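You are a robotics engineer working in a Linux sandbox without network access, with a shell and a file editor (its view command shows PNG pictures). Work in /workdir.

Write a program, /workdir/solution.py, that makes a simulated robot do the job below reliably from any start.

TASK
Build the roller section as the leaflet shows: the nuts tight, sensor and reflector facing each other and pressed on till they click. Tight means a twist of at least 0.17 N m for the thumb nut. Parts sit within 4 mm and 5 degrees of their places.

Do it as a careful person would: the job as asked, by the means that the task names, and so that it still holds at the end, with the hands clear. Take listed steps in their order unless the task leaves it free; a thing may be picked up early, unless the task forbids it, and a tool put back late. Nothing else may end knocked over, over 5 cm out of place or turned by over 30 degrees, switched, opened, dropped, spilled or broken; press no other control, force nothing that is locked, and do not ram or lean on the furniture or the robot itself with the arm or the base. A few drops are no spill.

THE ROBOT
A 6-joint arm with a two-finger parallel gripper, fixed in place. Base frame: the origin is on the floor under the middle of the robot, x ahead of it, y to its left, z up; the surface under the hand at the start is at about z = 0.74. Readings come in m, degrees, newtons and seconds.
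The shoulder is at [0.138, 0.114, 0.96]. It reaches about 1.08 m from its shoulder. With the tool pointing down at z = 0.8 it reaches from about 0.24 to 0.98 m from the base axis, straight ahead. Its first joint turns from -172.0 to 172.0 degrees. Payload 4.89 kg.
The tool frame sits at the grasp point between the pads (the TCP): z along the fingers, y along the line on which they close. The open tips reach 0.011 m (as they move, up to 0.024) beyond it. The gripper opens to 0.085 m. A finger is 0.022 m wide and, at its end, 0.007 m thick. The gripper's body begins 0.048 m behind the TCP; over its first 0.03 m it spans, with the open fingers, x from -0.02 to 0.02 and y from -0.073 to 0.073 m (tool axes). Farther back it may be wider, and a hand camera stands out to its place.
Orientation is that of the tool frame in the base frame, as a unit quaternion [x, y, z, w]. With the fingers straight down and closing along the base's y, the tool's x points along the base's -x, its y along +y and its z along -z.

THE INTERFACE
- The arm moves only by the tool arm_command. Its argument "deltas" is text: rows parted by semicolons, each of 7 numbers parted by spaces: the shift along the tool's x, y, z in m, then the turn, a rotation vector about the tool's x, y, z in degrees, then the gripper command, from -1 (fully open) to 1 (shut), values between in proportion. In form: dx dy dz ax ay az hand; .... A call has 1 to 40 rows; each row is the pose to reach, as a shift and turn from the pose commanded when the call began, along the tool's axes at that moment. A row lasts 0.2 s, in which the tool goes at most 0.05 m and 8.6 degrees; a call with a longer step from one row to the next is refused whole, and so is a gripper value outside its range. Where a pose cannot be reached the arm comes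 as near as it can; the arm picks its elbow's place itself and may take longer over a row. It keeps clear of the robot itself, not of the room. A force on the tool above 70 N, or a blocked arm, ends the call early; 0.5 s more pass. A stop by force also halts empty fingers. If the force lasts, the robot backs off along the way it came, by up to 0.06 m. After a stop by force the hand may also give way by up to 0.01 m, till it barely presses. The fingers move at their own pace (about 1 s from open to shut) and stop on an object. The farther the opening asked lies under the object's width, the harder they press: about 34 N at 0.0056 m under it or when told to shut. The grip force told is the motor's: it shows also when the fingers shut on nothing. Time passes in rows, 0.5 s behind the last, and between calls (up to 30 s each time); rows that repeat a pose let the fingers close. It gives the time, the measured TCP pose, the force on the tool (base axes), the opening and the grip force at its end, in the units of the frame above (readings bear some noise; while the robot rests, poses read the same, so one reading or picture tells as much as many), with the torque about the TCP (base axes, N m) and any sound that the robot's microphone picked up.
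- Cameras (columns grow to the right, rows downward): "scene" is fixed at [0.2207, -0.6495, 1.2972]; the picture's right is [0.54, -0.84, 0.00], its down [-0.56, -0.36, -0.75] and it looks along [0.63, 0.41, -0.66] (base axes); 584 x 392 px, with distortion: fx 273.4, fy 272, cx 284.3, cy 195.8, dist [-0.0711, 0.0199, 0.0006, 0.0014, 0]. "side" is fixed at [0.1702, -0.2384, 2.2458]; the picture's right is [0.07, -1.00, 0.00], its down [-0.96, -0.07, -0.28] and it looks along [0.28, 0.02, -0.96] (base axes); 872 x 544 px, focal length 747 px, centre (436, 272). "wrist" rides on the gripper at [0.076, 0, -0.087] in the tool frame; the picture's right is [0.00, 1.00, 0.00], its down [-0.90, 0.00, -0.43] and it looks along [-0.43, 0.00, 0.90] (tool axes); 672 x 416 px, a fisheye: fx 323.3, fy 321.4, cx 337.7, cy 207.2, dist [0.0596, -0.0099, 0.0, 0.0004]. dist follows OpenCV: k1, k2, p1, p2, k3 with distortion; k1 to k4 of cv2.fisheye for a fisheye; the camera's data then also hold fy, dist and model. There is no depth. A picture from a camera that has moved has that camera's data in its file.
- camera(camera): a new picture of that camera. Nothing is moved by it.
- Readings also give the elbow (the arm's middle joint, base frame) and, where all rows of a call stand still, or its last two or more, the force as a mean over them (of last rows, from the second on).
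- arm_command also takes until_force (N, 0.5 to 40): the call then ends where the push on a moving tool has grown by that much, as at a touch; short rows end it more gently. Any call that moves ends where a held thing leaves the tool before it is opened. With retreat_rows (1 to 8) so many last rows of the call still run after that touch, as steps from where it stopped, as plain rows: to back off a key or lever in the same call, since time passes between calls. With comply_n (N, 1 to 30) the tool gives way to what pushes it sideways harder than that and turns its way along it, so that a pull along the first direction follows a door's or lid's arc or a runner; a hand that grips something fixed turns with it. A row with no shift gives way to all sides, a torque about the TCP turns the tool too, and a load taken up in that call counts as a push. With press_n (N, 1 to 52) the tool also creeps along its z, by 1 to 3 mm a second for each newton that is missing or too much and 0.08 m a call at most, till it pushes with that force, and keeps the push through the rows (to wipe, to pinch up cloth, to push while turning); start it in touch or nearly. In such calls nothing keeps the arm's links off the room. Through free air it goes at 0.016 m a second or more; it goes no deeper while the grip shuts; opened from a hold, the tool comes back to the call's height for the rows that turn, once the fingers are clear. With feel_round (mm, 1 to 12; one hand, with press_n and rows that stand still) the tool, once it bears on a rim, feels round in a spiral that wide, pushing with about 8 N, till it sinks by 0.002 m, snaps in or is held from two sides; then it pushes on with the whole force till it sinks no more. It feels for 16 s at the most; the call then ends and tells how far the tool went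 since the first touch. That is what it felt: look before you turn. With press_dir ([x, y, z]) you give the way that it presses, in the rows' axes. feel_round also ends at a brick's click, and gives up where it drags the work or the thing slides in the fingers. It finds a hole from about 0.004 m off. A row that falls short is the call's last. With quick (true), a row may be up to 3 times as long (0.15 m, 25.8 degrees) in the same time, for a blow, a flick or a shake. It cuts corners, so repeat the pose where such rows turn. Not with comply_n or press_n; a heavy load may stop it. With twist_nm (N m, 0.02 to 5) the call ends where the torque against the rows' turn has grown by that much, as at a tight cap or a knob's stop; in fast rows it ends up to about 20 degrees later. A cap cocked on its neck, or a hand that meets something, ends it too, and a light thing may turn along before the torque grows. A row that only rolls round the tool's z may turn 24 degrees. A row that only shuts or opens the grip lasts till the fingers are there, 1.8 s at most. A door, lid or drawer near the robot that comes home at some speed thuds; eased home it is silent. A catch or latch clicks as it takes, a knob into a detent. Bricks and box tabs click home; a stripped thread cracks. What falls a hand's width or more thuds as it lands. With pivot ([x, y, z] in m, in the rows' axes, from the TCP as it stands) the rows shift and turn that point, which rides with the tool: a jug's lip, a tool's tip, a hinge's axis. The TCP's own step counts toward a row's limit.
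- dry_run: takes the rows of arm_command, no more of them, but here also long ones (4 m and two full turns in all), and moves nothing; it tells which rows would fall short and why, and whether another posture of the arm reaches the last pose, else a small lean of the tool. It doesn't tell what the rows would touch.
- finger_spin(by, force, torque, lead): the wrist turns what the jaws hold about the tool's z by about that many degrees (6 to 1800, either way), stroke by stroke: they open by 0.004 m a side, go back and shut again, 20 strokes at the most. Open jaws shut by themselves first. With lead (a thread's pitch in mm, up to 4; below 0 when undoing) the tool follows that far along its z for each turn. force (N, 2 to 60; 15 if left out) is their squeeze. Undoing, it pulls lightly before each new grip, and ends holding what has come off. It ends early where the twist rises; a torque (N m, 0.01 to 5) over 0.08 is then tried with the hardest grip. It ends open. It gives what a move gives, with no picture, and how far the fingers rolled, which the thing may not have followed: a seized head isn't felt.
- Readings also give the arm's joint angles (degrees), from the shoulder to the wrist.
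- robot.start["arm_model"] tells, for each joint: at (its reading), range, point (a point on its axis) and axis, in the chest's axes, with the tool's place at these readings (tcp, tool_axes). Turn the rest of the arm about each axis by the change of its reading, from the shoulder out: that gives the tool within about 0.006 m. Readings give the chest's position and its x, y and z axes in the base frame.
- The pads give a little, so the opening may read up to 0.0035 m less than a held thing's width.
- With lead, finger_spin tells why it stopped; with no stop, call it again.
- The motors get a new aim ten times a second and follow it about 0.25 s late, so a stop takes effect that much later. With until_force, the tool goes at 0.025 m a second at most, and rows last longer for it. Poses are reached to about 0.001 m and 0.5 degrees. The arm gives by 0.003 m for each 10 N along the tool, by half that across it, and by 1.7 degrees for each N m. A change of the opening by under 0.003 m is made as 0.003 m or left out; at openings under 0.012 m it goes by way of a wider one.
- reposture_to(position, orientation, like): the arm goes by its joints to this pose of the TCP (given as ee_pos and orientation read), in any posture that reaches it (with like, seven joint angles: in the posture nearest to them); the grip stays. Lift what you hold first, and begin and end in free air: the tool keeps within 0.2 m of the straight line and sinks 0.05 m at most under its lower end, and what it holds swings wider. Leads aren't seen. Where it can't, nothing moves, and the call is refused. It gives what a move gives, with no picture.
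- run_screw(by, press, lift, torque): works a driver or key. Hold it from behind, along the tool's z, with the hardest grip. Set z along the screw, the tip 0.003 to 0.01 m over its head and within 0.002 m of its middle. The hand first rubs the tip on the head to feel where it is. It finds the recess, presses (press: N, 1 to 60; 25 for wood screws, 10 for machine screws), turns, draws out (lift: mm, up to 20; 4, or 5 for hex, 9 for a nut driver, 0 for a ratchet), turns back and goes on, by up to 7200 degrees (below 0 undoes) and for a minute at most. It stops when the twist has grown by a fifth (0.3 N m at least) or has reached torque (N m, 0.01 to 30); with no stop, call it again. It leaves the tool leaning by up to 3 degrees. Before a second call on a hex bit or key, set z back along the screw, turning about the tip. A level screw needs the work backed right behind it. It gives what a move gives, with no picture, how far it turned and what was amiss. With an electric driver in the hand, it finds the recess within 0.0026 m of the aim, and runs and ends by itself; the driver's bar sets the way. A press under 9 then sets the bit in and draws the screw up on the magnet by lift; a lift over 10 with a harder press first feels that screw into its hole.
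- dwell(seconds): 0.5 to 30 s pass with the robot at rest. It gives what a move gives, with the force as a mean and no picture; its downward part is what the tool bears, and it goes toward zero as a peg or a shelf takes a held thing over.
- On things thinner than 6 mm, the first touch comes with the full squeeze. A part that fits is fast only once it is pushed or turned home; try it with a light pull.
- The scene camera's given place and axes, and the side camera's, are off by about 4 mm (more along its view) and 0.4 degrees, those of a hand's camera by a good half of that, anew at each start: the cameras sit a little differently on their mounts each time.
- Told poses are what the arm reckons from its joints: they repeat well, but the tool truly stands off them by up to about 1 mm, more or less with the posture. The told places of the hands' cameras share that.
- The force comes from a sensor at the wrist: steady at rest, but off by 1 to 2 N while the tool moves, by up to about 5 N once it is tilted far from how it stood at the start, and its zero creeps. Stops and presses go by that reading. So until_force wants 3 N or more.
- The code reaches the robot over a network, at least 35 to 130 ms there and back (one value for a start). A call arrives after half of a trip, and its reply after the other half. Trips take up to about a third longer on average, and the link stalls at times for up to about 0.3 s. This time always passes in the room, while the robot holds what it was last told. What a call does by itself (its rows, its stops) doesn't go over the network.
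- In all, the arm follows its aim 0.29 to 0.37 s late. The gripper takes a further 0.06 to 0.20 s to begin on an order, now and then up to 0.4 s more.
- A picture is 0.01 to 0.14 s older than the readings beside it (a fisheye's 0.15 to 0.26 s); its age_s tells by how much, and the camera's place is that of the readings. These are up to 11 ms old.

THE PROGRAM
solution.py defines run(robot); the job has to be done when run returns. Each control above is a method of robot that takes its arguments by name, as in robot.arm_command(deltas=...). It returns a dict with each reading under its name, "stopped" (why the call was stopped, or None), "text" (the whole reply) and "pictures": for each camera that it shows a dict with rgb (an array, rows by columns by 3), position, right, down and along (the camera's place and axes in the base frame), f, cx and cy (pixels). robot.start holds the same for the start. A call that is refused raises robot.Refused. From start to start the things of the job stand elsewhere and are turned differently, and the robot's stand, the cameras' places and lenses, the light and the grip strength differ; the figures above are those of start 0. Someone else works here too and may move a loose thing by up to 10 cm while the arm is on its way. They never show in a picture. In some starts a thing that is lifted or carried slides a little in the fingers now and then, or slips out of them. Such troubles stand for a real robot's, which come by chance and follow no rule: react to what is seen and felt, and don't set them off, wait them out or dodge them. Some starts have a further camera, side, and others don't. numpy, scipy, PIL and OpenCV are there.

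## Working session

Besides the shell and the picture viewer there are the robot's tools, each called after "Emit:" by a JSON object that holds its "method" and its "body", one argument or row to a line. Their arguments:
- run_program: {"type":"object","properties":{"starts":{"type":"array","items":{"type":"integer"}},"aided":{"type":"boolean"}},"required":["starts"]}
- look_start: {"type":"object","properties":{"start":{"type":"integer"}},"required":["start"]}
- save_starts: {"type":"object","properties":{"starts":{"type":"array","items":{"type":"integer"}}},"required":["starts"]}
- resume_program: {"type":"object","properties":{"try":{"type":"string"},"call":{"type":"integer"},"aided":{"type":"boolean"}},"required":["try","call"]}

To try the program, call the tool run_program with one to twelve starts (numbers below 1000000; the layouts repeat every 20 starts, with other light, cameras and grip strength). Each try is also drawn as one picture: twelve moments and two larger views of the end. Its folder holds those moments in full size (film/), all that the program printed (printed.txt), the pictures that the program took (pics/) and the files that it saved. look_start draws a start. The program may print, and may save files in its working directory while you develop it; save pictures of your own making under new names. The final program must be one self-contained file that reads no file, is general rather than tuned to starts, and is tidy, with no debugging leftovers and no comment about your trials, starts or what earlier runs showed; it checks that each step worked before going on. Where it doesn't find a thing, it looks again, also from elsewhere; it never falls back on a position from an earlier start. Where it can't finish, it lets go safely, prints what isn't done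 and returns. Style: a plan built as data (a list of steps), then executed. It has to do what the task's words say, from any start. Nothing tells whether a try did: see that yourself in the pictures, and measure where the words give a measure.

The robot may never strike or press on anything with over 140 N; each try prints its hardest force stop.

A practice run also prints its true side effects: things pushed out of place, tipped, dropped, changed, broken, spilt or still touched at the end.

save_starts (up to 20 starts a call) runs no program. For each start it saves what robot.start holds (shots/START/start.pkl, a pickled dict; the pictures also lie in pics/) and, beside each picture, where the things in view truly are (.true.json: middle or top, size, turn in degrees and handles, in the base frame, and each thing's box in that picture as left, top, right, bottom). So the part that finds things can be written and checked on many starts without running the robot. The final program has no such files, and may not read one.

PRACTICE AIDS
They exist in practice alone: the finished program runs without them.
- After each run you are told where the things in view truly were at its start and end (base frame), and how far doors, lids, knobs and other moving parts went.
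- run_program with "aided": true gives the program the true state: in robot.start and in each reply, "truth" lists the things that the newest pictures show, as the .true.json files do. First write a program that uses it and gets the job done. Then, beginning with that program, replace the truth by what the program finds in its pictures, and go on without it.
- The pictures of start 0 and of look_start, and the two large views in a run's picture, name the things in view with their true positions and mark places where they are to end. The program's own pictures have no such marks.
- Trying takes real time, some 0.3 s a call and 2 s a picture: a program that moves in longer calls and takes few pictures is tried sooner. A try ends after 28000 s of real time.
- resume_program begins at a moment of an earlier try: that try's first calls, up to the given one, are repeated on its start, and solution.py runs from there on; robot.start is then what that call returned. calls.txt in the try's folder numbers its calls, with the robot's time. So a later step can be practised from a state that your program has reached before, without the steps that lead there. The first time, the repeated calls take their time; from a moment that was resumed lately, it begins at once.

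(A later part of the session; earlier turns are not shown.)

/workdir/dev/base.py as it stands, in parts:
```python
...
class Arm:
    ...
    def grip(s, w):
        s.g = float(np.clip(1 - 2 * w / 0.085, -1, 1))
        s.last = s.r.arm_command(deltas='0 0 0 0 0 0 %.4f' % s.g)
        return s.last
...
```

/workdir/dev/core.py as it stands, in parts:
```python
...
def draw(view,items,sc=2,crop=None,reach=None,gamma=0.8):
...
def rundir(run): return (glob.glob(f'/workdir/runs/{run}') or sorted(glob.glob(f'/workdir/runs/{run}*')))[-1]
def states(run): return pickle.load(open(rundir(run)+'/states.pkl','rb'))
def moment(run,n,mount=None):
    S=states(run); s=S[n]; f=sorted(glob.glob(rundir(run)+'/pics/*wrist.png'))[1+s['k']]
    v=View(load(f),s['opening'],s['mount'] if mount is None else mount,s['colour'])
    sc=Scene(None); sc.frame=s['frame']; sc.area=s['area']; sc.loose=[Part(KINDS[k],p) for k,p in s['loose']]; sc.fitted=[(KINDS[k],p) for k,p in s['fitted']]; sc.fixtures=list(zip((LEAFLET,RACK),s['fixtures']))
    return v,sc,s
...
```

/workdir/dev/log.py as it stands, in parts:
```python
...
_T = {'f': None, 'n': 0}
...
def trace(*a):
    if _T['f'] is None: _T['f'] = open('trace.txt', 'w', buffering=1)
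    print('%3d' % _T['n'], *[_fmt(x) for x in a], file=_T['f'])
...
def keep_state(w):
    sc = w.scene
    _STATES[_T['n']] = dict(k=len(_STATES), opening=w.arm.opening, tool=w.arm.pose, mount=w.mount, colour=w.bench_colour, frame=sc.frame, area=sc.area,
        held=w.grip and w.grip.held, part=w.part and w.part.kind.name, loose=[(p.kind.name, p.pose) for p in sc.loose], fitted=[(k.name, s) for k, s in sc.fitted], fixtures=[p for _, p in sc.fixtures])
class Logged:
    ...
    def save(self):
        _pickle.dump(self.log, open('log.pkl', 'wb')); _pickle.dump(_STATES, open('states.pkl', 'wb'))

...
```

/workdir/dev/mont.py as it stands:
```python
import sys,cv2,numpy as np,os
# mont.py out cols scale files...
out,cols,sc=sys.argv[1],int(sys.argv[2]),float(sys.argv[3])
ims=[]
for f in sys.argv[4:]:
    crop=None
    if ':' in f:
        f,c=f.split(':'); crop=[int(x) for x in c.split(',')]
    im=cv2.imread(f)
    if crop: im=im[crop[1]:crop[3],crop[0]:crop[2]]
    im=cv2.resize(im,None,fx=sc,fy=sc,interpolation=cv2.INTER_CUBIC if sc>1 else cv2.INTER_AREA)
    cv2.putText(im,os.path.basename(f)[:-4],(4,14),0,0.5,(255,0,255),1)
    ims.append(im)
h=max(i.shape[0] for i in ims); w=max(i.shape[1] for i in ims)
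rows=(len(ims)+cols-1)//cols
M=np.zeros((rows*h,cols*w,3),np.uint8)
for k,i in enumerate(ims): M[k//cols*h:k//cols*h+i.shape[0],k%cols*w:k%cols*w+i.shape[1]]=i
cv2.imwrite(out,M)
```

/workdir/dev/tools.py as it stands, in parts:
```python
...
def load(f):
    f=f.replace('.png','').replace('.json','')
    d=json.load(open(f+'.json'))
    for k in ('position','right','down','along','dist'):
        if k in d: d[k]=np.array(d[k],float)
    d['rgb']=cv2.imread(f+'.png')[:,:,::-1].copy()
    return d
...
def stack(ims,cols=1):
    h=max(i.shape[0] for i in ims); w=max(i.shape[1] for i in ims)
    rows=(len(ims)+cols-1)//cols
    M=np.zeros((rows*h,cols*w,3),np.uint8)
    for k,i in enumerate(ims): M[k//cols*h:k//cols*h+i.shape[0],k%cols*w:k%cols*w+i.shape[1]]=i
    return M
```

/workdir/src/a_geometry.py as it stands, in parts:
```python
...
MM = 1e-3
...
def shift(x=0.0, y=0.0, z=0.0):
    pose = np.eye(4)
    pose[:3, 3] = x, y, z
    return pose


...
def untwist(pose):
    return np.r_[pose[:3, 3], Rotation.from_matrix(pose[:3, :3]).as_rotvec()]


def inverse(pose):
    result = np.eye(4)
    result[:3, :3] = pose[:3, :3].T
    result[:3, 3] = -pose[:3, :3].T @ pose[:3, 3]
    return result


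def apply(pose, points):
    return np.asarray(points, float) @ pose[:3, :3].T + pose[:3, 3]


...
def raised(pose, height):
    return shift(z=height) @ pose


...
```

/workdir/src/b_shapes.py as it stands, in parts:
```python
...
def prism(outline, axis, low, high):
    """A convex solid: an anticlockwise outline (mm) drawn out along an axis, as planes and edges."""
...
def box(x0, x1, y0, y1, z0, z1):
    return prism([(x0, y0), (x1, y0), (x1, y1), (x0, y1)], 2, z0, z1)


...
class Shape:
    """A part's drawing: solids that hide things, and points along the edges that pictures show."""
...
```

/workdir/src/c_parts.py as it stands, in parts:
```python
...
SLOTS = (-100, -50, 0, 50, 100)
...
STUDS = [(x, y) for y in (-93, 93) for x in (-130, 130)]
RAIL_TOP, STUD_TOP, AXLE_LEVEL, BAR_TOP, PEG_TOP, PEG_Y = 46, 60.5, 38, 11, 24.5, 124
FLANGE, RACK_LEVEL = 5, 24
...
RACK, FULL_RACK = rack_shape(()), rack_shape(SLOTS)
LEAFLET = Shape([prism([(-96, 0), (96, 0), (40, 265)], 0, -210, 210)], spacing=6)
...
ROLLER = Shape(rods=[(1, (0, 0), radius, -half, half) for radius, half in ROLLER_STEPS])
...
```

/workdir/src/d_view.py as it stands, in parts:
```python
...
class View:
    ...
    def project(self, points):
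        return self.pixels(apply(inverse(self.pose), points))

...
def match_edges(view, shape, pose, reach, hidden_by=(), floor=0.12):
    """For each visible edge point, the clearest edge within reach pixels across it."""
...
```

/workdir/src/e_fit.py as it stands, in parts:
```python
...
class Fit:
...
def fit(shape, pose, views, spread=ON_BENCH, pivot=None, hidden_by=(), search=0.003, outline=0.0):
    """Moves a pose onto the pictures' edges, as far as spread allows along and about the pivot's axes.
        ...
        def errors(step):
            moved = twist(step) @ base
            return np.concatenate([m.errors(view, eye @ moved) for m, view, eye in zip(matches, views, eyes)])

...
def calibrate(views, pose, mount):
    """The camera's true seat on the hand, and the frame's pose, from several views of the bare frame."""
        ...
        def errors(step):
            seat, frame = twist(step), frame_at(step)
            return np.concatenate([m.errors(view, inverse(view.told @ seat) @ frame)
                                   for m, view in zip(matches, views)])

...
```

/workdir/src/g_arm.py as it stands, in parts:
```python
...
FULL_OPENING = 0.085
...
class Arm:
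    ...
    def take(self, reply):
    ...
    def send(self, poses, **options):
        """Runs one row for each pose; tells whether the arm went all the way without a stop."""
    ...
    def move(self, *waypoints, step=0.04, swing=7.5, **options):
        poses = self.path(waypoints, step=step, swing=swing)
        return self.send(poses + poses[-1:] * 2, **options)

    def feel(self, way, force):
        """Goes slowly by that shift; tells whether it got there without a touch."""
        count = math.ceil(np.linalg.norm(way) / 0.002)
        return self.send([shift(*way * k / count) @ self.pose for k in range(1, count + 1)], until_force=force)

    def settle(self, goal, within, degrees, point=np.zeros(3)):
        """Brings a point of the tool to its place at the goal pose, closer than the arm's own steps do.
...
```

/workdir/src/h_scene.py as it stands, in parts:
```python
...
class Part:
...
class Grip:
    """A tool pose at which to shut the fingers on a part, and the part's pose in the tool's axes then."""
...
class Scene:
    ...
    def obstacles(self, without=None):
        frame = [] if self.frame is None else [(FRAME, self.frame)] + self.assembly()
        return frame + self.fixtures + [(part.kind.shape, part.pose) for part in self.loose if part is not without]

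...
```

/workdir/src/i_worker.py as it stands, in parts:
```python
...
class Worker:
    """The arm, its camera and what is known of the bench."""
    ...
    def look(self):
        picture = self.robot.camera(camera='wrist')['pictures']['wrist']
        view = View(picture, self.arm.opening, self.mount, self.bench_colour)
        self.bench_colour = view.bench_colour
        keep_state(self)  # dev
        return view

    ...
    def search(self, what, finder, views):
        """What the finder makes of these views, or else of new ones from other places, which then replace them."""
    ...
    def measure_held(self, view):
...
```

View /workdir/v/a.png

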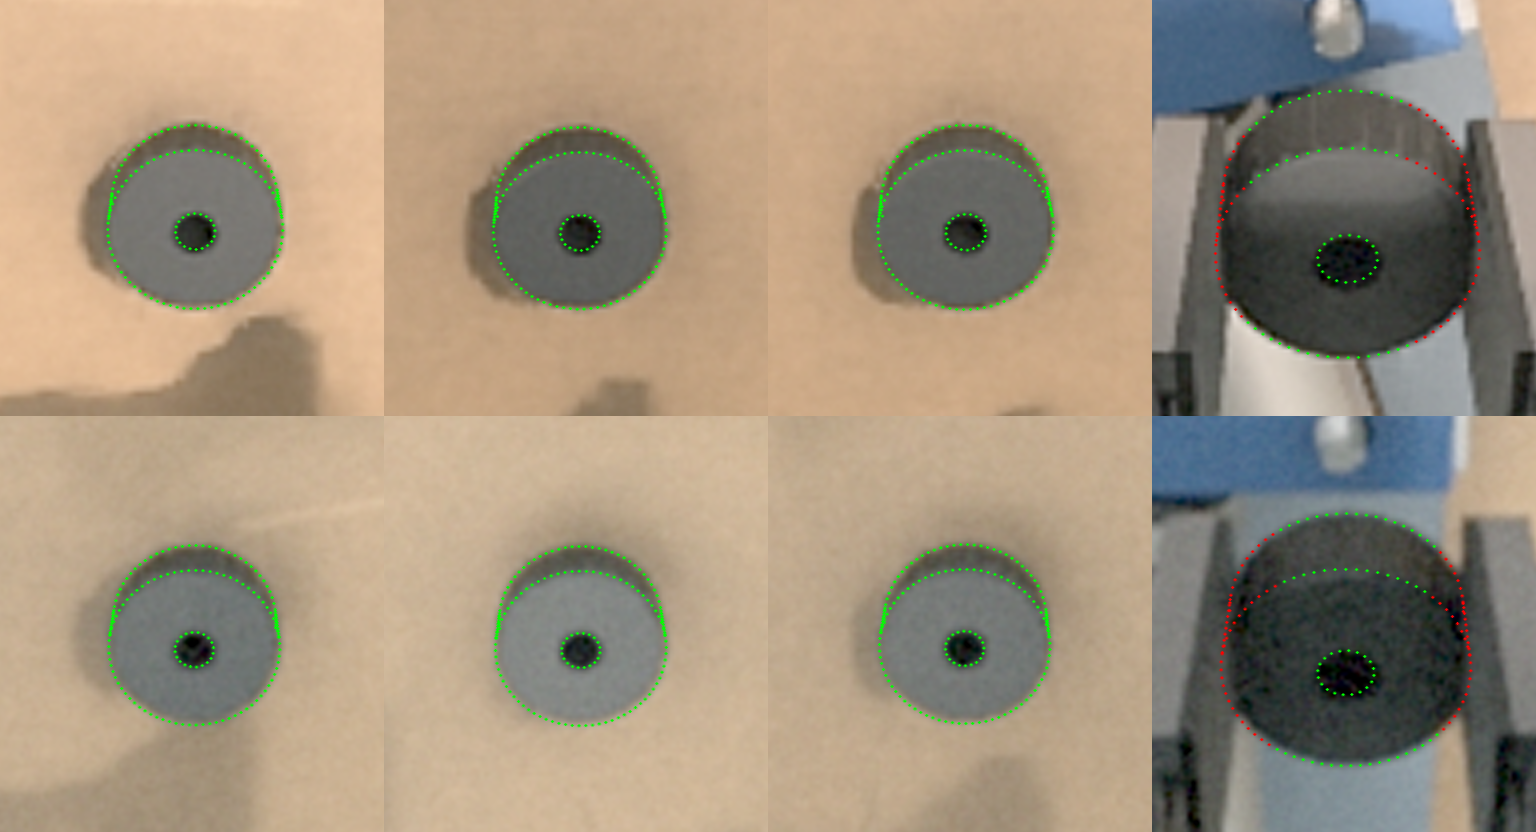

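```bash
cd /workdir; r=runs/013_start; python3 dev/mont.py v/a.png 4 0.8 ${r}8/sk_029_between.jpg:440,0,920,600 ${r}8/sk_033_held.jpg:440,0,920,600 ${r}8/sk_047_held.jpg:440,0,920,600 ${r}18/sk_049_held.jpg:440,0,920,600 ${r}18/sk_173_between.jpg:440,200,920,800 ${r}13/sk_214_between.jpg:440,200,920,800 ${r}10/sk_241_held.jpg:440,200,920,800 ${r}11/sk_217_held.jpg:440,200,920,800 && echo ok
```

```text
ok
```

View /workdir/v/a.png

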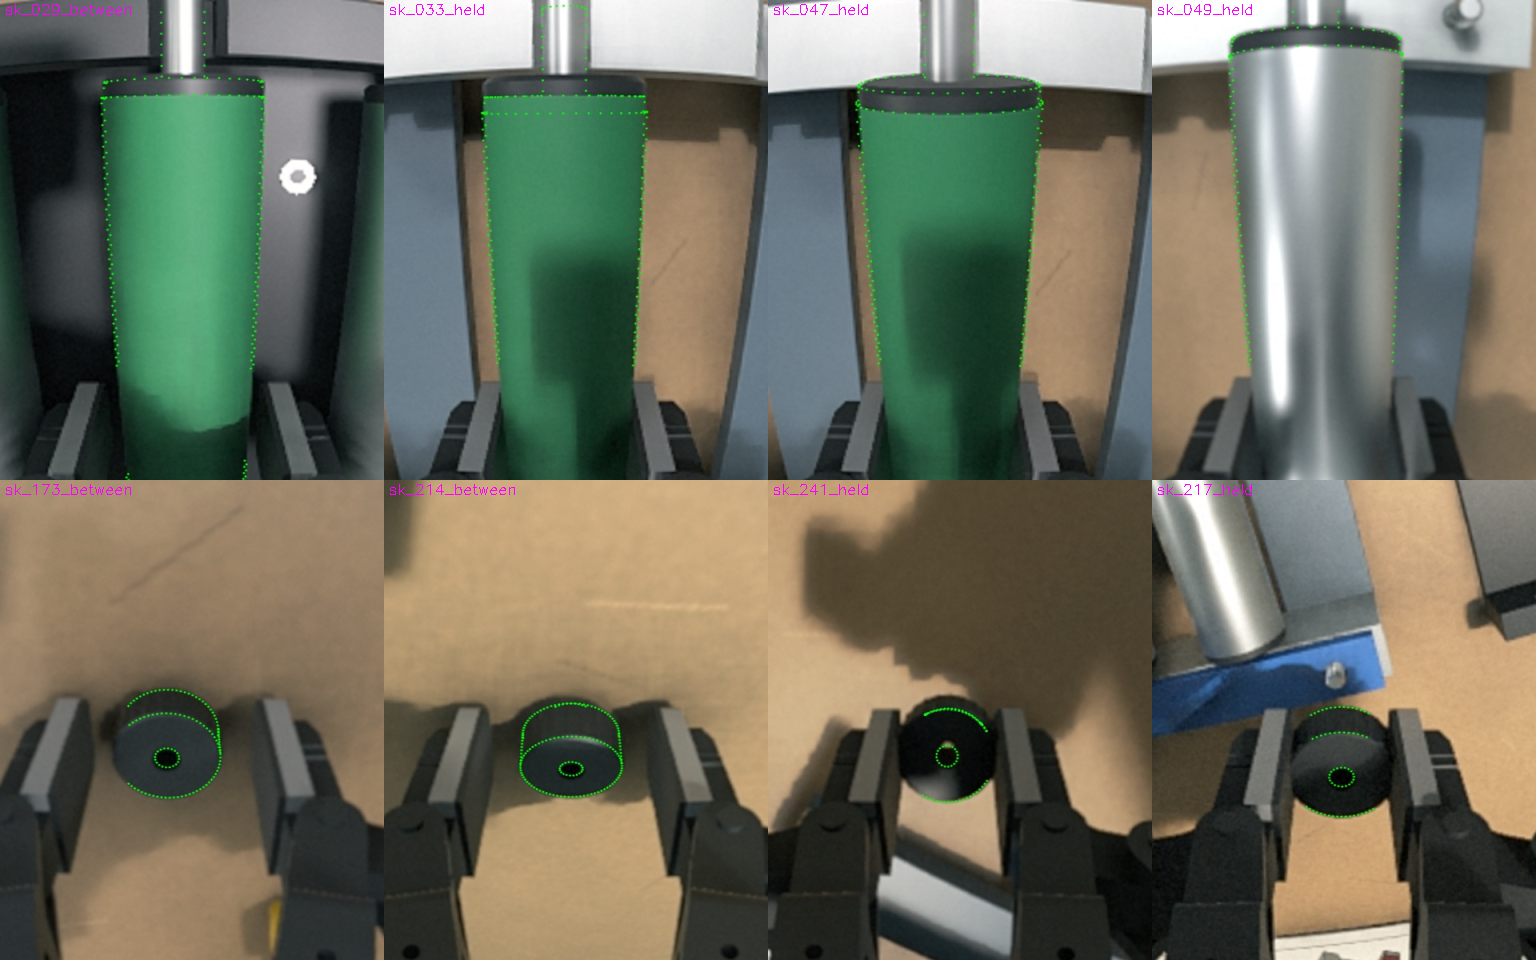

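```bash
cd /workdir; cat > dev/mkres <<'E'
#!/usr/bin/env python3
# mkres RUN CALL extra... : dev build whose Worker is restored from the newest state at or before CALL
import sys,pickle,base64,subprocess
run,call=sys.argv[1],int(sys.argv[2])
S=pickle.load(open(f'/workdir/runs/{run}/states.pkl','rb')); s=S[max(n for n in S if n<=call)]
st=pickle.load(open(f'/workdir/shots/{int(run.split("start")[1])%20}/start.pkl','rb')); st.pop('pictures',None)
try: st=pickle.load(open(f'/workdir/runs/{run}/start.pkl','rb'))
except OSError: pass
open('/tmp/res.py','w').write('''
import base64 as _b
_S, _ST = _pickle.loads(_b.b64decode(%r))
def restored(robot, kit):
    KINDS = {k.name: k for k in list(globals().values()) if isinstance(k, Kind)}
    now, robot.start = robot.start, _ST
    w = Worker(robot, kit); w.arm.take(now); s = _S; sc = w.scene
    w.mount, w.bench_colour, sc.frame, sc.area = s['mount'], s['colour'], s['frame'], s['area']
    sc.loose = [Part(KINDS[k], p) for k, p in s['loose']]; sc.fitted = [(KINDS[k], p) for k, p in s['fitted']]
    sc.fixtures = list(zip((LEAFLET, RACK), s['fixtures']))
    w.rack = [s['fixtures'][1] @ shift(x * MM, 0, RACK_LEVEL * MM) for x in SLOTS]
    w.arm.jaws = 1.0 if now['grasp_force'] > 5 else 1 - 2 * now['opening'] / FULL_OPENING
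    if s['part']:
        w.part = Part(KINDS[s['part']], s.get('origin', s['tool'] @ s['held'])); w.arm.holding = now['opening']
    if s['held'] is not None:
        w.grip = Grip(s['tool'], s['held'], now['opening'], now['opening'] + 0.015, 0, 0)
    _T['n'] = %d
    return w
'''%(base64.b64encode(pickle.dumps((s,st))),call))
subprocess.run(['/workdir/dev/mk','/tmp/res.py']+sys.argv[3:])
E
chmod +x dev/mkres
python3 - <<'E'
s=open('/workdir/dev/log.py').read()
s=s.replace("held=w.grip and w.grip.held,","held=w.grip and w.grip.held, origin=w.part and w.part.pose,")
s=s.replace("        _pickle.dump(self.log,","        _pickle.dump({k: v for k, v in self.start.items() if k != 'pictures'}, open('start.pkl', 'wb'))\n        _pickle.dump(self.log,")
open('/workdir/dev/log.py','w').write(s)
E
cat > dev/e6.py <<'E'
def _run(robot):
    w = restored(robot, []); arm = w.arm
    base = arm.pose.copy()
    def fr(tag, mm=4):
        arm.send([arm.pose] * 2, press_n=8, feel_round=mm)
        trace(tag, (arm.pose - base)[:3, 3] * 1e3, arm.force)
    fr('engaged')
    for dx, dy in ((1.0, 0), (1.6, 0), (2.5, 0), (0, -3), (-4, 2), (7, 0)):
        arm.move(raised(arm.pose, 0.012), step=0.004)
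        goal = shift(dx * MM, dy * MM, 0.008) @ base
        arm.move(goal); arm.settle(goal, 0.3 * MM, 1)
        arm.feel(-0.012 * Z, 5)
        trace('touch', (arm.pose - base)[:3, 3] * 1e3, arm.force)
        fr('off %s %s' % (dx, dy))
        w.measure_held(w.look())
E
grep -n -A9 "STEP thumb nut 1" runs/013_start9/trace.txt | cut -c1-150; grep -m1 "touch thumb" runs/013_start9/trace.txt;  sed -n '/STEP thumb nut 3/,/STEP thumb nut 4/p' runs/013_start8/trace.txt | grep -E "held|touch|between" | grep -v "  >" | cut -c1-170
```

```text
95:146 STEP thumb nut 1
96-148 judged thumb nut [0.1853 -0.1706 0.0166] 0.992 0.469 0.486
97-148 found (([0.3684 -0.1545 0.74] 0.992 0.642 1.31))
98-148 grip thumb nut 15 0 0.025 [0.3684 -0.1598 0.7679]
99-152    >  {'until_force': 8} t 309.7 [0.3685, -0.1602, 0.7678] F (-0.4 0.4 0.4) T (-0.06 -0.05 0) o 0.0403 ()
100-153 between thumb nut [-0.1155 0.0251 0.0443] 0.000558 0.987 0.433 0.399
101-154 shut 0.0249
102-157 held thumb nut [0.9217 0.2198 0.0731 -0.1752 -0.0897 -0.0469] 0.591 0.618 [8.28 0.2 -3.47 -0.34 -231.1 -0.09] 0.658 0.581
103-159    >  {'until_force': 4} t 321.9 [0.5146, -0.266, 0.7681] F (-0.5 0.6 0.7) T (-0.11 -0.09 0) o 0.0249 (stopped in row 16 (touch))
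104-159 put down [-0.1802 0.2488 0.3403]
174 touch thumb nut [0 0.67 7.01]
220 between thumb nut [2.21 1.21 -0] 6.26e-05 0 0.0641 0.0304
245 between thumb nut [-0.227 0.3825 0.0622] 0.000387 0.934 0.741 0.718
249 held thumb nut [0.0201 -0.0697 -1.007 -0.1279 -0.2847 -0] 0.612 0.485 [0.61 -0.18 -1.89 0.05 2.47 0] 0.636 0.494
252 touch thumb nut [-0.1 0.34 8.97]
255 held thumb nut [0.8031 -0.085 -0.102 -0.2239 0.7716 -0.0002] 0.631 0.541 [1.06 -0.12 -0.61 -0.18 9.81 -0] 0.633 0.547
269 touch thumb nut [-0.09 0.4 8.96]
272 held thumb nut [0.8055 0.2543 -0.4074 -0.1656 -0.3299 0.0002] 0.62 0.521 [1.139 0.2072 -0.9049 -0.0605 0.1669 -0] 0.628 0.545
280 touch thumb nut [-0.18 -0.21 9.19]
284 held thumb nut [-0.2924 0.0971 0.5231 -0.0048 1.028 -0.0005] 0.609 0.467 [-0.44 0.11 0.57 0.03 10.47 -0.01] 0.618 0.459
313 between thumb nut [-0.196 0.5608 0.0403] 0.000866 0.943 0.71 0.687
317 held thumb nut [0.7966 -0.0656 -0.0845 -0.1816 0.3056 0] 0.637 0.522 [0.99 -0.09 -0.52 -0.15 9.26 0.01] 0.646 0.548
320 touch thumb nut [-0.02 0.39 8.57]
```

```bash
cd /workdir; dev/mkres 013_start9 174 dev/e6.py
```

```text
(no output)
```

Emit:
{"method": "resume_program", "body": {
  "try": "013_start9",
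  "call": 174,
  "aided": true
}}

```text
start 9: the program ran to its end; ended at 479 s after 48 calls; force stops 0; side effects: rs nut1 is still touched; picture: runs/014_start9/film.png
truly, at the start (base frame, m): roller frame middle [0.596, -0.039, 0.77], turned -175.0 degrees; steel roller middle [0.53, 0.364, 0.764], turned -90.0 degrees; steel roller middle [0.53, 0.214, 0.764], turned -90.0 degrees; steel roller middle [0.53, 0.166, 0.764], turned -90.0 degrees; brake roller middle [0.53, 0.314, 0.764], turned -90.0 degrees; steel roller middle [0.53, 0.264, 0.764], turned -90.0 degrees; side guide middle [0.544, -0.252, 0.755], turned 0.0 degrees; side guide middle [0.527, -0.303, 0.755], turned 2.0 degrees; thumb nut middle [0.498, -0.472, 0.748], turned -25.0 degrees; thumb nut middle [0.368, -0.155, 0.748], turned 156.0 degrees; thumb nut middle [0.395, -0.543, 0.748], turned 116.0 degrees; thumb nut middle [0.434, -0.417, 0.748], turned -33.0 degrees; beam sensor middle [0.534, -0.401, 0.754], turned 107.0 degrees; reflector middle [0.346, -0.418, 0.751], turned -40.0 degrees
truly, at the end (base frame, m): roller frame middle [0.601, -0.037, 0.77], turned -176.0 degrees; steel roller middle [0.501, -0.044, 0.779], turned -176.0 degrees; steel roller middle [0.651, -0.034, 0.779], turned -176.0 degrees; steel roller middle [0.7, -0.031, 0.779], turned -177.0 degrees; brake roller middle [0.551, -0.04, 0.779], turned -176.0 degrees; steel roller middle [0.601, -0.037, 0.779], turned -176.0 degrees; side guide middle [0.606, -0.129, 0.802], turned -176.0 degrees; side guide middle [0.596, 0.056, 0.802], turned 3.0 degrees; thumb nut middle [0.498, -0.472, 0.748], turned -25.0 degrees; thumb nut middle [0.725, 0.064, 0.807], turned -176.0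 degrees; thumb nut middle [0.395, -0.543, 0.748], turned 116.0 degrees; thumb nut middle [0.434, -0.417, 0.748], turned -33.0 degrees; beam sensor middle [0.534, -0.401, 0.754], turned 107.0 degrees; reflector middle [0.346, -0.418, 0.751], turned -40.0 degrees; leaflet middle [0.898, -0.077, 0.873], turned -84.0 degrees
```

```bash
cd /workdir; cat runs/014*/trace.txt | grep -v until_force | cut -c1-420
```

```text
175    >  {'press_n': 8, 'feel_round': 4} t 355.7 [0.716, 0.0646, 0.825] F (-0.8 0.5 2) T (0.04 -0.02 -0.02) o 0.0244 (the tool went since the first touch: [-0.0006, 0.0001, -0.0001] stopped in row 2: it sank and bears again, or is held from two sides; the commanded pose is now the measured one)
175 engaged [-0.9 0 -0.1] [-1.78 2.11 8.35]
178 touch [2.6 0.6 0.1] [2.6 0.5 -4.4]
179    >  {'press_n': 8, 'feel_round': 4} t 366.4 [0.719, 0.0649, 0.825] F (-1 0 0.9) T (0.05 -0.07 0.02) o 0.0244 (the tool went since the first touch: [-0.0004, -0.0003, -0.0001] stopped in row 2: it sank and bears again, or is held from two sides; the commanded pose is now the measured one)
179 off 1.0 0 [2.1 0.3 -0.1] [-0.43 0.06 8.72]
180 held thumb nut [-0.7 0.54 0.18 -0.29 1.64 0] 0.475 0.446 [0.46 0.63 -1.87 -0.49 37.1 -0.03] 0.567 0.568
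183 touch [3.3 0.7 0.3] [-0.6 1 -2.5]
184    >  {'press_n': 8, 'feel_round': 4} t 377.4 [0.72, 0.0653, 0.8253] F (0.2 1 0.8) T (-0.05 -0.09 -0.02) o 0.0241 (the tool went since the first touch: [-0.0003, 0.0, -0.0001] stopped in row 2: it sank and bears again, or is held from two sides; the commanded pose is now the measured one)
184 off 1.6 0 [3.1 0.7 0.2] [-1.33 0.27 8.93]
185 held thumb nut [0.3287 -0.0037 0.1355 -0.1463 1.212 -0.0001] 0.517 0.527 [1 0.02 -1.18 -0.24 26.89 -0.01] 0.561 0.56
192 touch [3 0.2 0.5] [3.9 3.8 -1.2]
193    >  {'press_n': 8, 'feel_round': 4} t 393.9 [0.7197, 0.0649, 0.8255] F (-0.9 0.9 0.3) T (-0.02 -0.01 0.01) o 0.0241 (the tool went since the first touch: [-0.0002, 0.0, -0.0001] stopped in row 2: it sank and bears again, or is held from two sides; the commanded pose is now the measured one)
193 off 2.5 0 [2.8 0.3 0.4] [0.08 1.78 8.62]
194 held thumb nut [-0.4 0.16 0.29 -0.16 1.6 -0] 0.52 0.487 [-0.04 0.14 -0.48 -0.24 20.34 -0.08] 0.543 0.517
200 touch [0.3 -3.3 0.6] [1.9 1.9 -10.7]
201    >  {'press_n': 8, 'feel_round': 4} t 420.5 [0.7173, 0.0623, 0.8258] F (-1.3 0.5 -5.9) T (0.02 -0.06 -0.03) o 0.0241 (the tool went since the first touch: [0.0003, 0.0007, 0.0002])
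201 off 0 -3 [0.4 -2.3 0.7] [-0.04 0.34 -4.9]
202 held thumb nut [1.202 -0.0585 -0.5545 -0.0877 -0.5299 0.0007] 0.547 0.571 [1.66 -0.04 -1.24 -0.13 3.01 -0] 0.561 0.587
209 touch [-4 2.9 1.5] [2.6 2.6 -10.7]
210    >  {'press_n': 8, 'feel_round': 4} t 448.3 [0.7136, 0.0678, 0.8261] F (5 3.1 -6.5) T (0.05 0 -0.02) o 0.0241 (the tool went since the first touch: [0.0005, 0.0005, 0.0002])
210 off -4 2 [-3.3 3.2 1] [0.51 0.53 -5.1]
211 held thumb nut [0.2596 0.1261 -0.0507 -0.146 0.9798 -0.0001] 0.542 0.555 [1.18 0.22 -1.69 -0.4 26.57 -0.02] 0.574 0.585
220 touch [6.9 -0.7 2.1] [2.8 1.7 -11]
221    >  {'press_n': 8, 'feel_round': 4} t 478.8 [0.7247, 0.0641, 0.8265] F (2.6 3 -5) T (-0.04 0.04 0) o 0.0241 (the tool went since the first touch: [0.0006, 0.0002, 0.0001])
221 off 7 0 [7.8 -0.5 1.4] [0.91 0.47 -4.79]
222 held thumb nut [-0.25 -0.13 0.38 -0.11 1.84 -0] 0.559 0.518 [-0.35 -0.14 0.26 -0.17 17.93 0.1] 0.592 0.578
```

```bash
cd /workdir; cat > dev/e6.py <<'E'
def _run(robot):
    w = restored(robot, []); arm = w.arm
    base = arm.pose.copy()
    def nut(): return [(t['centre'], t['tilt']) for t in (w.look() and robot.truth) if 'nut' in t['name'] and np.linalg.norm(np.array(t['centre'])[:2] - base[:2, 3]) < .02], [t['centre'] for t in robot.truth if 'frame' in t['name']]
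    def pull(tag):
        free = arm.feel(0.005 * Z, 4)
        trace('pull', tag, 'free' if free else 'CAUGHT', (arm.pose - base)[:3, 3] * 1e3, arm.force, str(nut()))
        return not free
    def undo():
        arm.holding = 0
        arm.take(robot.finger_spin(by=-360, force=15, lead=-0.8)); arm.jaws = 1.0
        trace('undone', (arm.pose - base)[:3, 3] * 1e3, arm.opening, str(nut()))
    if pull('after touch'): undo()
    for dx, dy in ((7, 0), (-4, 2), (0, -3), (2, 0), (1, 0), (0, 0)):
        arm.move(raised(arm.pose, 0.006), step=0.004)
        goal = shift(dx * MM, dy * MM, 0.008) @ base
        arm.move(goal); arm.settle(goal, 0.3 * MM, 1)
        arm.feel(-0.014 * Z, 5)
        trace('touch', (arm.pose - base)[:3, 3] * 1e3, arm.force)
        arm.send([arm.pose] * 2, press_n=8, feel_round=4)
        trace('off %s %s' % (dx, dy), (arm.pose - base)[:3, 3] * 1e3, arm.force)
        if pull('after round'): undo()
        w.measure_held(w.look())
E
dev/mkres 013_start8 252 dev/e6.py
```

```text
(no output)
```

Emit:
{"method": "resume_program", "body": {
  "try": "013_start8",
  "call": 252,
  "aided": true
}}

```text
start 8: the program ran to its end; ended at 779 s after 106 calls; force stops 0; side effects: rs nut0 is still touched; picture: runs/015_start8/film.png
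truly, at the start (base frame, m): roller frame middle [0.56, -0.102, 0.77], turned 10.0 degrees; steel roller middle [0.53, 0.314, 0.764], turned -90.0 degrees; steel roller middle [0.53, 0.164, 0.764], turned -90.0 degrees; steel roller middle [0.53, 0.116, 0.764], turned -90.0 degrees; brake roller middle [0.53, 0.264, 0.764], turned -90.0 degrees; steel roller middle [0.53, 0.214, 0.764], turned -90.0 degrees; side guide middle [0.547, -0.306, 0.755], turned 1.0 degrees; side guide middle [0.523, -0.623, 0.755], turned -179.0 degrees; thumb nut middle [0.405, -0.366, 0.748], turned -90.0 degrees; thumb nut middle [0.474, -0.453, 0.748], turned -171.0 degrees; thumb nut middle [0.697, -0.375, 0.748], turned 43.0 degrees; thumb nut middle [0.504, -0.351, 0.748], turned 58.0 degrees; beam sensor middle [0.569, -0.433, 0.754], turned -39.0 degrees; reflector middle [0.686, -0.537, 0.751], turned 116.0 degrees
truly, at the end (base frame, m): roller frame middle [0.557, -0.1, 0.77], turned 10.0 degrees; steel roller middle [0.655, -0.082, 0.779], turned -170.0 degrees; steel roller middle [0.508, -0.11, 0.779], turned -170.0 degrees; steel roller middle [0.459, -0.119, 0.779], turned -170.0 degrees; brake roller middle [0.606, -0.091, 0.779], turned -170.0 degrees; steel roller middle [0.557, -0.1, 0.779], turned -169.0 degrees; side guide middle [0.541, -0.008, 0.802], turned 10.0 degrees; side guide middle [0.575, -0.191, 0.802], turned -169.0 degrees; thumb nut middle [0.412, -0.031, 0.812], turned -101.0 degrees; thumb nut middle [0.474, -0.453, 0.748], turned -171.0 degrees; thumb nut middle [0.702, -0.168, 0.807], turned 54.0 degrees; thumb nut middle [0.446, -0.215, 0.807], turned 68.0 degrees; beam sensor middle [0.569, -0.433, 0.754], turned -39.0 degrees; reflector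 middle [0.686, -0.537, 0.751], turned 116.0 degrees
```

```bash
cd /workdir; cat runs/015*/trace.txt | grep -v until_force | sed 's/; the commanded pose is now the measured one//;s/T ([^)]*)//' | cut -c1-330
```

```text
254 pull after touch CAUGHT [0 0 0] [-0.4 0.6 -0.1] ([([0.415, -0.035, 0.807], 0)], [[0.56, -0.102, 0.77]])
255    > finger_spin {'by': -360, 'force': 15, 'lead': -0.8} t 491.9 [0.4144, -0.034, 0.8283] F (0.7 0.2 -0.2)  o 0.0244 (fingers rolled: -161.0 strokes: 3 stopped: it has come off its thread and is still held)
256 undone [-0.5 0.4 3.6] 0.0244 ([([0.415, -0.034, 0.812], 0)], [[0.56, -0.102, 0.77]])
265 touch [7 -0.2 0.7] [0.7 0.1 0.8]
266    >  {'press_n': 8, 'feel_round': 4} t 521.3 [0.4276, -0.0307, 0.8204] F (1.5 -0.1 1.3)  o 0.0244 (the tool went since the first touch: [0.0056, 0.0039, -0.0049] stopped in row 2: it sank and bears again, or is held from two sides)
266 off 7 0 [12.7 3.7 -4.3] [0.38 -0.61 7.66]
268 pull after round free [12.3 3.8 0.6] [0.5 -0.1 -0.3] ([([0.427, -0.031, 0.809], 4)], [[0.56, -0.101, 0.77]])
269 held thumb nut [-1.34 0.05 -0.6 -0.18 2.33 -0] 0.403 0.399 [3.88 0.01 -9.6 -0.06 149.4 0] 0.59 0.605
269 SLID
288 touch [-3.8 1.8 0.8] [0 0.3 1.1]
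289    >  {'press_n': 8, 'feel_round': 4} t 556.3 [0.4135, -0.0334, 0.823] F (1.1 0.4 0.6)  o 0.0239 (the tool went since the first touch: [0.0024, -0.0008, -0.0025] stopped in row 2: it sank and bears again, or is held from two sides)
289 off -4 2 [-1.4 1 -1.7] [-0.08 0.21 7.82]
291 pull after round CAUGHT [-1.4 1 -1.7] [0.2 0.3 -0.4] ([([0.414, -0.034, 0.807], 0)], [[0.559, -0.101, 0.77]])
292    > finger_spin {'by': -360, 'force': 15, 'lead': -0.8} t 603.7 [0.4133, -0.0335, 0.8232] F (-0.1 -0.1 0.3)  o 0.0359 (fingers rolled: -360.0 strokes: 5)
293 undone [-1.6 0.9 -1.5] 0.0359 ([([0.414, -0.034, 0.807], 0)], [[0.559, -0.101, 0.77]])
294 held thumb nut [0.7268 0.2009 -0.5166 -0.0741 -0.8654 0.0112] 0.438 0.351 [-5 0.07 6.43 -0.16 -111.5 0.03] 0.737 0.75
294 SLID
300 touch [0.2 -3.4 2] [-0.3 0.3 0.9]
301    >  {'press_n': 8, 'feel_round': 4} t 620.5 [0.4142, -0.0339, 0.8245] F (-0.2 -0.9 0.2)  o 0.0239 (the tool went since the first touch: [-0.001, 0.0038, -0.0023] stopped in row 2: it sank and bears again, or is held from two sides)
301 off 0 -3 [-0.7 0.5 -0.2] [-0.28 0.26 7.82]
303 pull after round CAUGHT [-0.6 0.5 0] [0.4 0.1 -0.3] ([([0.414, -0.034, 0.807], 0)], [[0.559, -0.101, 0.77]])
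304    > finger_spin {'by': -360, 'force': 15, 'lead': -0.8} t 630.3 [0.4143, -0.0336, 0.8298] F (0.2 0.3 -0.3)  o 0.0239 (fingers rolled: -160.0 strokes: 2 stopped: it has come off its thread and is still held)
305 undone [-0.6 0.8 5.1] 0.0239 ([([0.414, -0.035, 0.812], 2)], [[0.559, -0.101, 0.77]])
306 held thumb nut [-0.0303 -0.0651 0.1329 0.0408 0.0101 -0.0015] 0.0752 0.0403 [1.57 0.66 0.19 -0.27 49.96 0.04] 0.69 0.558
306 SLID
323 touch [1.8 0.2 1.8] [0.2 0.3 0.8]
324    >  {'press_n': 8, 'feel_round': 4} t 665.1 [0.4142, -0.0324, 0.824] F (0.7 1.6 0.6)  o 0.0239 (the tool went since the first touch: [-0.0023, 0.002, -0.0024] stopped in row 2: it sank and bears again, or is held from two sides)
324 off 2 0 [-0.7 2 -0.7] [-0.13 0.14 7.69]
326 pull after round CAUGHT [-0.9 1.6 -0.7] [-0.4 -0.1 -0.8] ([([0.414, -0.033, 0.807], 0)], [[0.559, -0.101, 0.77]])
327    > finger_spin {'by': -360, 'force': 15, 'lead': -0.8} t 684.6 [0.4139, -0.0324, 0.829] F (-0.1 0.2 -0.4)  o 0.0247 (fingers rolled: -161.0 strokes: 3 stopped: it has come off its thread and is still held)
328 undone [-1 2 4.3] 0.0247 ([([0.414, -0.033, 0.813], 1)], [[0.559, -0.101, 0.77]])
329 held thumb nut [-0.2558 0.026 -1.012 0.0123 -0.8536 -0.0007] 0.641 0.543 [-0 0.03 -1.35 0.02 -2.52 -0.06] 0.646 0.54
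337 touch [0.9 0 0.3] [0.5 0.2 0.5]
338    >  {'press_n': 8, 'feel_round': 4} t 708.0 [0.4129, -0.0321, 0.8227] F (0.9 0.4 -0.4)  o 0.0247 (the tool went since the first touch: [-0.003, 0.0023, -0.0024] stopped in row 2: it sank and bears again, or is held from two sides)
338 off 1 0 [-2 2.3 -2] [0.04 0.92 7.49]
340 pull after round CAUGHT [-2 2.3 -2] [0.5 0.7 -0.2] ([([0.413, -0.033, 0.807], 0)], [[0.558, -0.1, 0.77]])
341    > finger_spin {'by': -360, 'force': 15, 'lead': -0.8} t 747.4 [0.4129, -0.0321, 0.8281] F (-0.1 0.4 0)  o 0.0239 (fingers rolled: -239.0 strokes: 5 stopped: it has come off its thread and is still held)
342 undone [-2 2.3 3.4] 0.0239 ([([0.414, -0.033, 0.812], 1)], [[0.558, -0.1, 0.77]])
343 held thumb nut [-0.8816 -0.7691 -0.2473 0.3686 0.8592 -0.0326] 0.56 0.418 [-0.6 -0.78 -0.71 0.35 9.96 -0.07] 0.58 0.419
352 touch [-0.2 0.6 -0.3] [0.3 0.5 0.5]
353    >  {'press_n': 8, 'feel_round': 4} t 768.9 [0.4123, -0.0313, 0.8224] F (0.8 0.2 0.3)  o 0.0239 (the tool went since the first touch: [-0.0024, 0.003, -0.0021] stopped in row 2: it sank and bears again, or is held from two sides)
353 off 0 0 [-2.6 3.1 -2.3] [-0.13 1.13 7.75]
355 pull after round CAUGHT [-2.5 3.1 -2.2] [0.2 0.3 0] ([([0.413, -0.032, 0.807], 0)], [[0.557, -0.1, 0.77]])
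356    > finger_spin {'by': -360, 'force': 15, 'lead': -0.8} t 778.6 [0.4124, -0.0313, 0.8274] F (0.2 0.1 -0.2)  o 0.0239 (fingers rolled: -160.0 strokes: 2 stopped: it has come off its thread and is still held)
357 undone [-2.5 3.1 2.7] 0.0239 ([([0.412, -0.031, 0.812], 1)], [[0.557, -0.1, 0.77]])
358 held thumb nut [0.694 0.7745 -0.7129 -0.1333 -1.326 0.0119] 0.651 0.517 [0.59 0.82 0.91 -0.27 -90.96 0] 0.66 0.552
```

```bash
cd /workdir/dev; export OMP_NUM_THREADS=1; cat > t_roll.py <<'E'
from core import *
import re
data=[]
for st in (1,2,4,8,9,12,13,14):
    run='013_start%d'%st; tr=open(rundir(run)+'/trace.txt').read()
    for tag in ('between','seated'):
        for n in [int(x) for x in re.findall(r'(?m)^ *(\d+) %s (?:brake|steel) roller'%tag,tr)][0:4:3]:
            v,sc,s=moment(run,n)
            c=[s['fixtures'][1]@shift(x*MM,0,RACK_LEVEL*MM) for x in SLOTS]+[sc.frame@shift(x*MM,0,.0388) for x in SLOTS]
            p=min(c,key=lambda q:np.linalg.norm(q[:2,3]-s['tool'][:2,3]))
            data.append([v,p,(0.003,0.003,0.001,0.002,0.002,0.02),tag,sc.obstacles()[:1]])
print(len(data))
P=dict(r0=15,h0=77.6,r1=14.5,h1=80.4,r2=3.9,h2=96.3)
def mk(p): return Shape(rods=[(1,(0,0),p['r%d'%i],-p['h%d'%i],p['h%d'%i]) for i in range(3)])
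def score(sh):
    t=0
    for v,pose,*_ in data:
        m=match_edges(v,sh,pose,4); e=m.errors(v,inverse(v.pose)@pose); t+=(np.minimum(2*m.weights,1)*np.exp(-.5*(e/.9)**2)).mean()
    return t/len(data)
for it in range(4):
    sh=mk(P); sup=[]
    for d in data:
        r=fit(sh,d[1],[d[0]],d[2],search=0.002 if it==0 else 0); d[1]=r.pose; sup.append(r.support)
    print(np.round(np.mean(sup),3),[(t,np.round(np.mean([d[1][2,3] for d in data if d[3]==t]),4)) for t in ('between','seated')])
    for k in P:
        c=[P[k]+x for x in ((-.8,-.4,0,.4,.8) if it<1 else (-.3,-.15,0,.15,.3))]; P[k]=round(max(c,key=lambda x:score(mk({**P,k:x}))-1e-4*abs(x-P[k])),2)
    print(P)
ims=[]
for d in data[:8]:
    e=max((apply(d[1],(0,y,0)) for y in (-.08,.08)),key=lambda q:-d[0].project(q)[1]); c=np.maximum(d[0].project(e).astype(int),50)
    ims.append(draw(d[0],[(mk(P),d[1])],sc=3,crop=(c[0]-64,c[1]-50,c[0]+64,c[1]+60),gamma=0.6))
cv2.imwrite('/workdir/v/a.png',stack(ims,4))
E
python3 t_roll.py && echo ok
```

```text
32
0.572 [('between', np.float64(0.7646)), ('seated', np.float64(0.779))]
{'r0': 15, 'h0': 77.6, 'r1': 14.9, 'h1': 80.8, 'r2': 3.9, 'h2': 95.9}
0.702 [('between', np.float64(0.7639)), ('seated', np.float64(0.7793))]
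{'r0': 15, 'h0': 77.6, 'r1': 14.9, 'h1': 80.95, 'r2': 4.05, 'h2': 95.9}
0.717 [('between', np.float64(0.7637)), ('seated', np.float64(0.7794))]
{'r0': 15, 'h0': 77.6, 'r1': 14.9, 'h1': 80.95, 'r2': 4.2, 'h2': 95.9}
0.719 [('between', np.float64(0.7636)), ('seated', np.float64(0.7794))]
{'r0': 15, 'h0': 77.6, 'r1': 14.9, 'h1': 80.95, 'r2': 4.2, 'h2': 95.9}
ok
```

View /workdir/v/a.png

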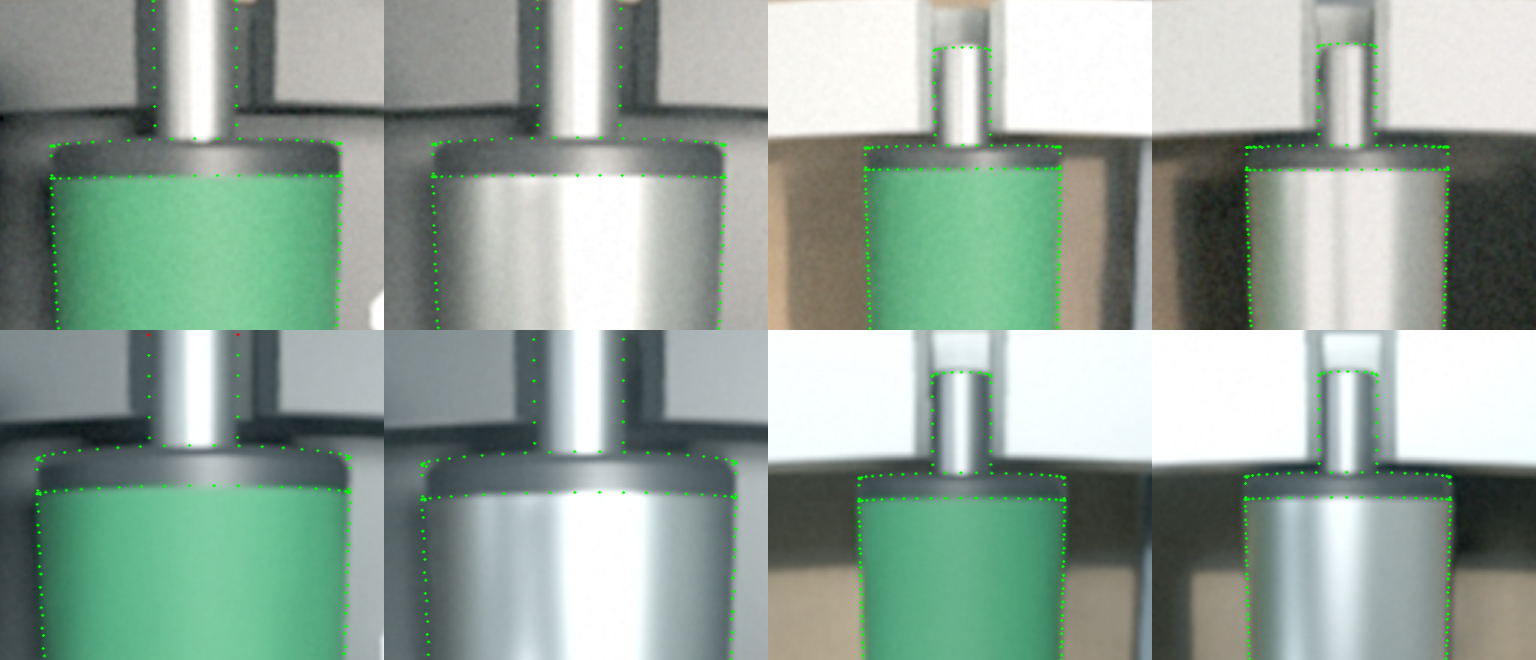

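```bash
cd /workdir/dev; export OMP_NUM_THREADS=1; cat > t_frame.py <<'E'
from core import *
import core,re
def mk(p):
    B=p['B']
    solids = [box(-p['mx'], p['mx'], -p['my'], p['my'], 0, B), box(-p['e1'], -p['e0'], -p['y1'], p['y1'], 0, B),
              box(p['e0'], p['e1'], -p['y1'], p['y1'], 0, B), box(-p['pg'], p['pg'], PEG_Y - p['pg'], PEG_Y + p['pg'], B, p['P']),
              box(-p['bx'], p['bx'], -PEG_Y - p['by'], -PEG_Y + p['by'], B, p['P'])]
    cuts = [-p['e1']] + [x + half for x in SLOTS for half in (-p['sh'], p['sh'])] + [p['e1']]
    for y0, y1 in ((-p['y1'], -p['y0']), (p['y0'], p['y1'])):
        solids.append(box(cuts[0], cuts[-1], y0, y1, B, p['F']))
        for a, b in zip(cuts[::2], cuts[1::2]):
            first, last = a + (p['cw'] if a > cuts[0] else 0), b - (p['cw'] if b < cuts[-1] else 0)
            solids.append(prism([(p['F'], a), (p['C'], a), (p['R'], first), (p['R'], last), (p['C'], b), (p['F'], b)],1, y0, y1))
    return Shape(solids, [(2, stud, p['sr'], p['R'], p['S']) for stud in STUDS], spacing=3)
P=dict(B=12,mx=18,my=140,e0=112,e1=148,y0=83,y1=103,pg=6,P=25.5,bx=11,by=3,sh=4.5,F=35,C=43.5,cw=1.4,R=47,sr=2.45,S=61)
sets=[]
for st in (1,2,4,8,9,13):
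    run='013_start%d'%st; S=states(run); ns=sorted(S); tr=open(rundir(run)+'/trace.txt').read()
    nm=int(re.search(r'(?m)^ *(\d+) mount',tr)[1]); after=S[[n for n in ns if n>nm][0]]
    vs=[moment(run,n,after['mount'])[0] for n in ns if n<=nm][-4:]
    n=int(re.search(r'(?m)^ *(\d+) held',tr)[1]); v,sc,s=moment(run,n)
    sets.append(dict(views=vs,pose=after['frame'],mount=after['mount'],near=v,hid=[(ROLLER,s['tool']@s['held'])]))
def score(sh):
    t=0
    for d in sets:
        for v,p,h in [(v,d['pose'],()) for v in d['views'][:2]]+[(d['near'],d['np'],d['hid'])]:
            m=match_edges(v,sh,p,2,h); e=m.errors(v,inverse(v.pose)@p); t+=(np.minimum(2*m.weights,1)*np.exp(-.5*(e/.7)**2)).mean()
    return t/18
for it in range(2):
    core.FRAME=sh=mk(P)
    for d in sets:
        old=d['mount']; d['mount'],d['pose']=calibrate(d['views'],d['pose'],d['mount']); d['near'].pose=d['near'].told@d['mount']
        r=fit(sh,d['pose'],[d['near']],(.002,.002,.0003,.002,.002,.01),hidden_by=d['hid'],search=0); d['np']=r.pose
        print(untwist(d['mount'])*1e3,round(r.support,2),(r.pose-d['pose'])[2,3]*1e3)
    print(score(sh))
    for k in P:
        if k in('R',): continue
        c=[P[k]+x for x in ((-.6,0,.6) if it<1 else (-.25,0,.25))]; P[k]=round(max(c,key=lambda x:score(mk({**P,k:x}))-2e-4*abs(x-P[k])),2)
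    print(P)
E
time python3 t_frame.py
```

```text
[ 1.6618  1.0385 -5.4997 -0.8417  1.4413  0.4412] 0.6 0.2465785961045519
[ 2.1646  0.9967 -0.1366 -1.7341  1.1833  0.2249] 0.64 0.1639816627855284
[-0.1372  0.8049  1.8522 -3.0803  0.569   0.3156] 0.67 0.5898080131750971
[ 1.5122  0.3066 -1.912  -0.9722  0.9813  0.2329] 0.74 0.18544891133875918
[-2.5195  1.0744  0.6936 -0.9363 -1.5992 -0.3856] 0.66 0.12076571210950515
[ 1.1948 -0.4481 -1.4545  0.7225  2.0491  0.7848] 0.63 0.2735016263022416
0.7337749441570478
{'B': 12, 'mx': 17.4, 'my': 140, 'e0': 112, 'e1': 148, 'y0': 83, 'y1': 103, 'pg': 6, 'P': 25.5, 'bx': 11, 'by': 3, 'sh': 4.5, 'F': 35, 'C': 43.5, 'cw': 1.4, 'R': 47, 'sr': 1.85, 'S': 61.6}
[ 1.7058  1.0723 -5.4523 -0.7804  1.3565  0.3832] 0.6 0.17340043216218515
[ 2.2389  0.9585 -0.1497 -1.7307  1.0924  0.1925] 0.61 0.1332858480037613
[-0.1211  0.8321  1.8066 -3.0121  0.5987  0.3161] 0.65 0.624199098211653
[ 1.4468  0.3349 -1.8956 -0.9034  1.1992  0.337 ] 0.73 0.10076902936051457
[-2.4967  1.0134  0.6505 -1.0018 -1.6117 -0.365 ] 0.63 0.10675879703203606
[ 1.1857 -0.3966 -1.4304  0.8401  2.1213  0.8177] 0.64 0.24061853471413208
0.7391372489803477
{'B': 11.75, 'mx': 17.65, 'my': 140, 'e0': 112.25, 'e1': 148, 'y0': 83, 'y1': 103, 'pg': 5.75, 'P': 25.5, 'bx': 10.75, 'by': 2.75, 'sh': 4.5, 'F': 35, 'C': 43.5, 'cw': 1.65, 'R': 47, 'sr': 1.85, 'S': 61.35}
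real	0m35.507s
user	0m34.051s
sys	0m0.276s
```

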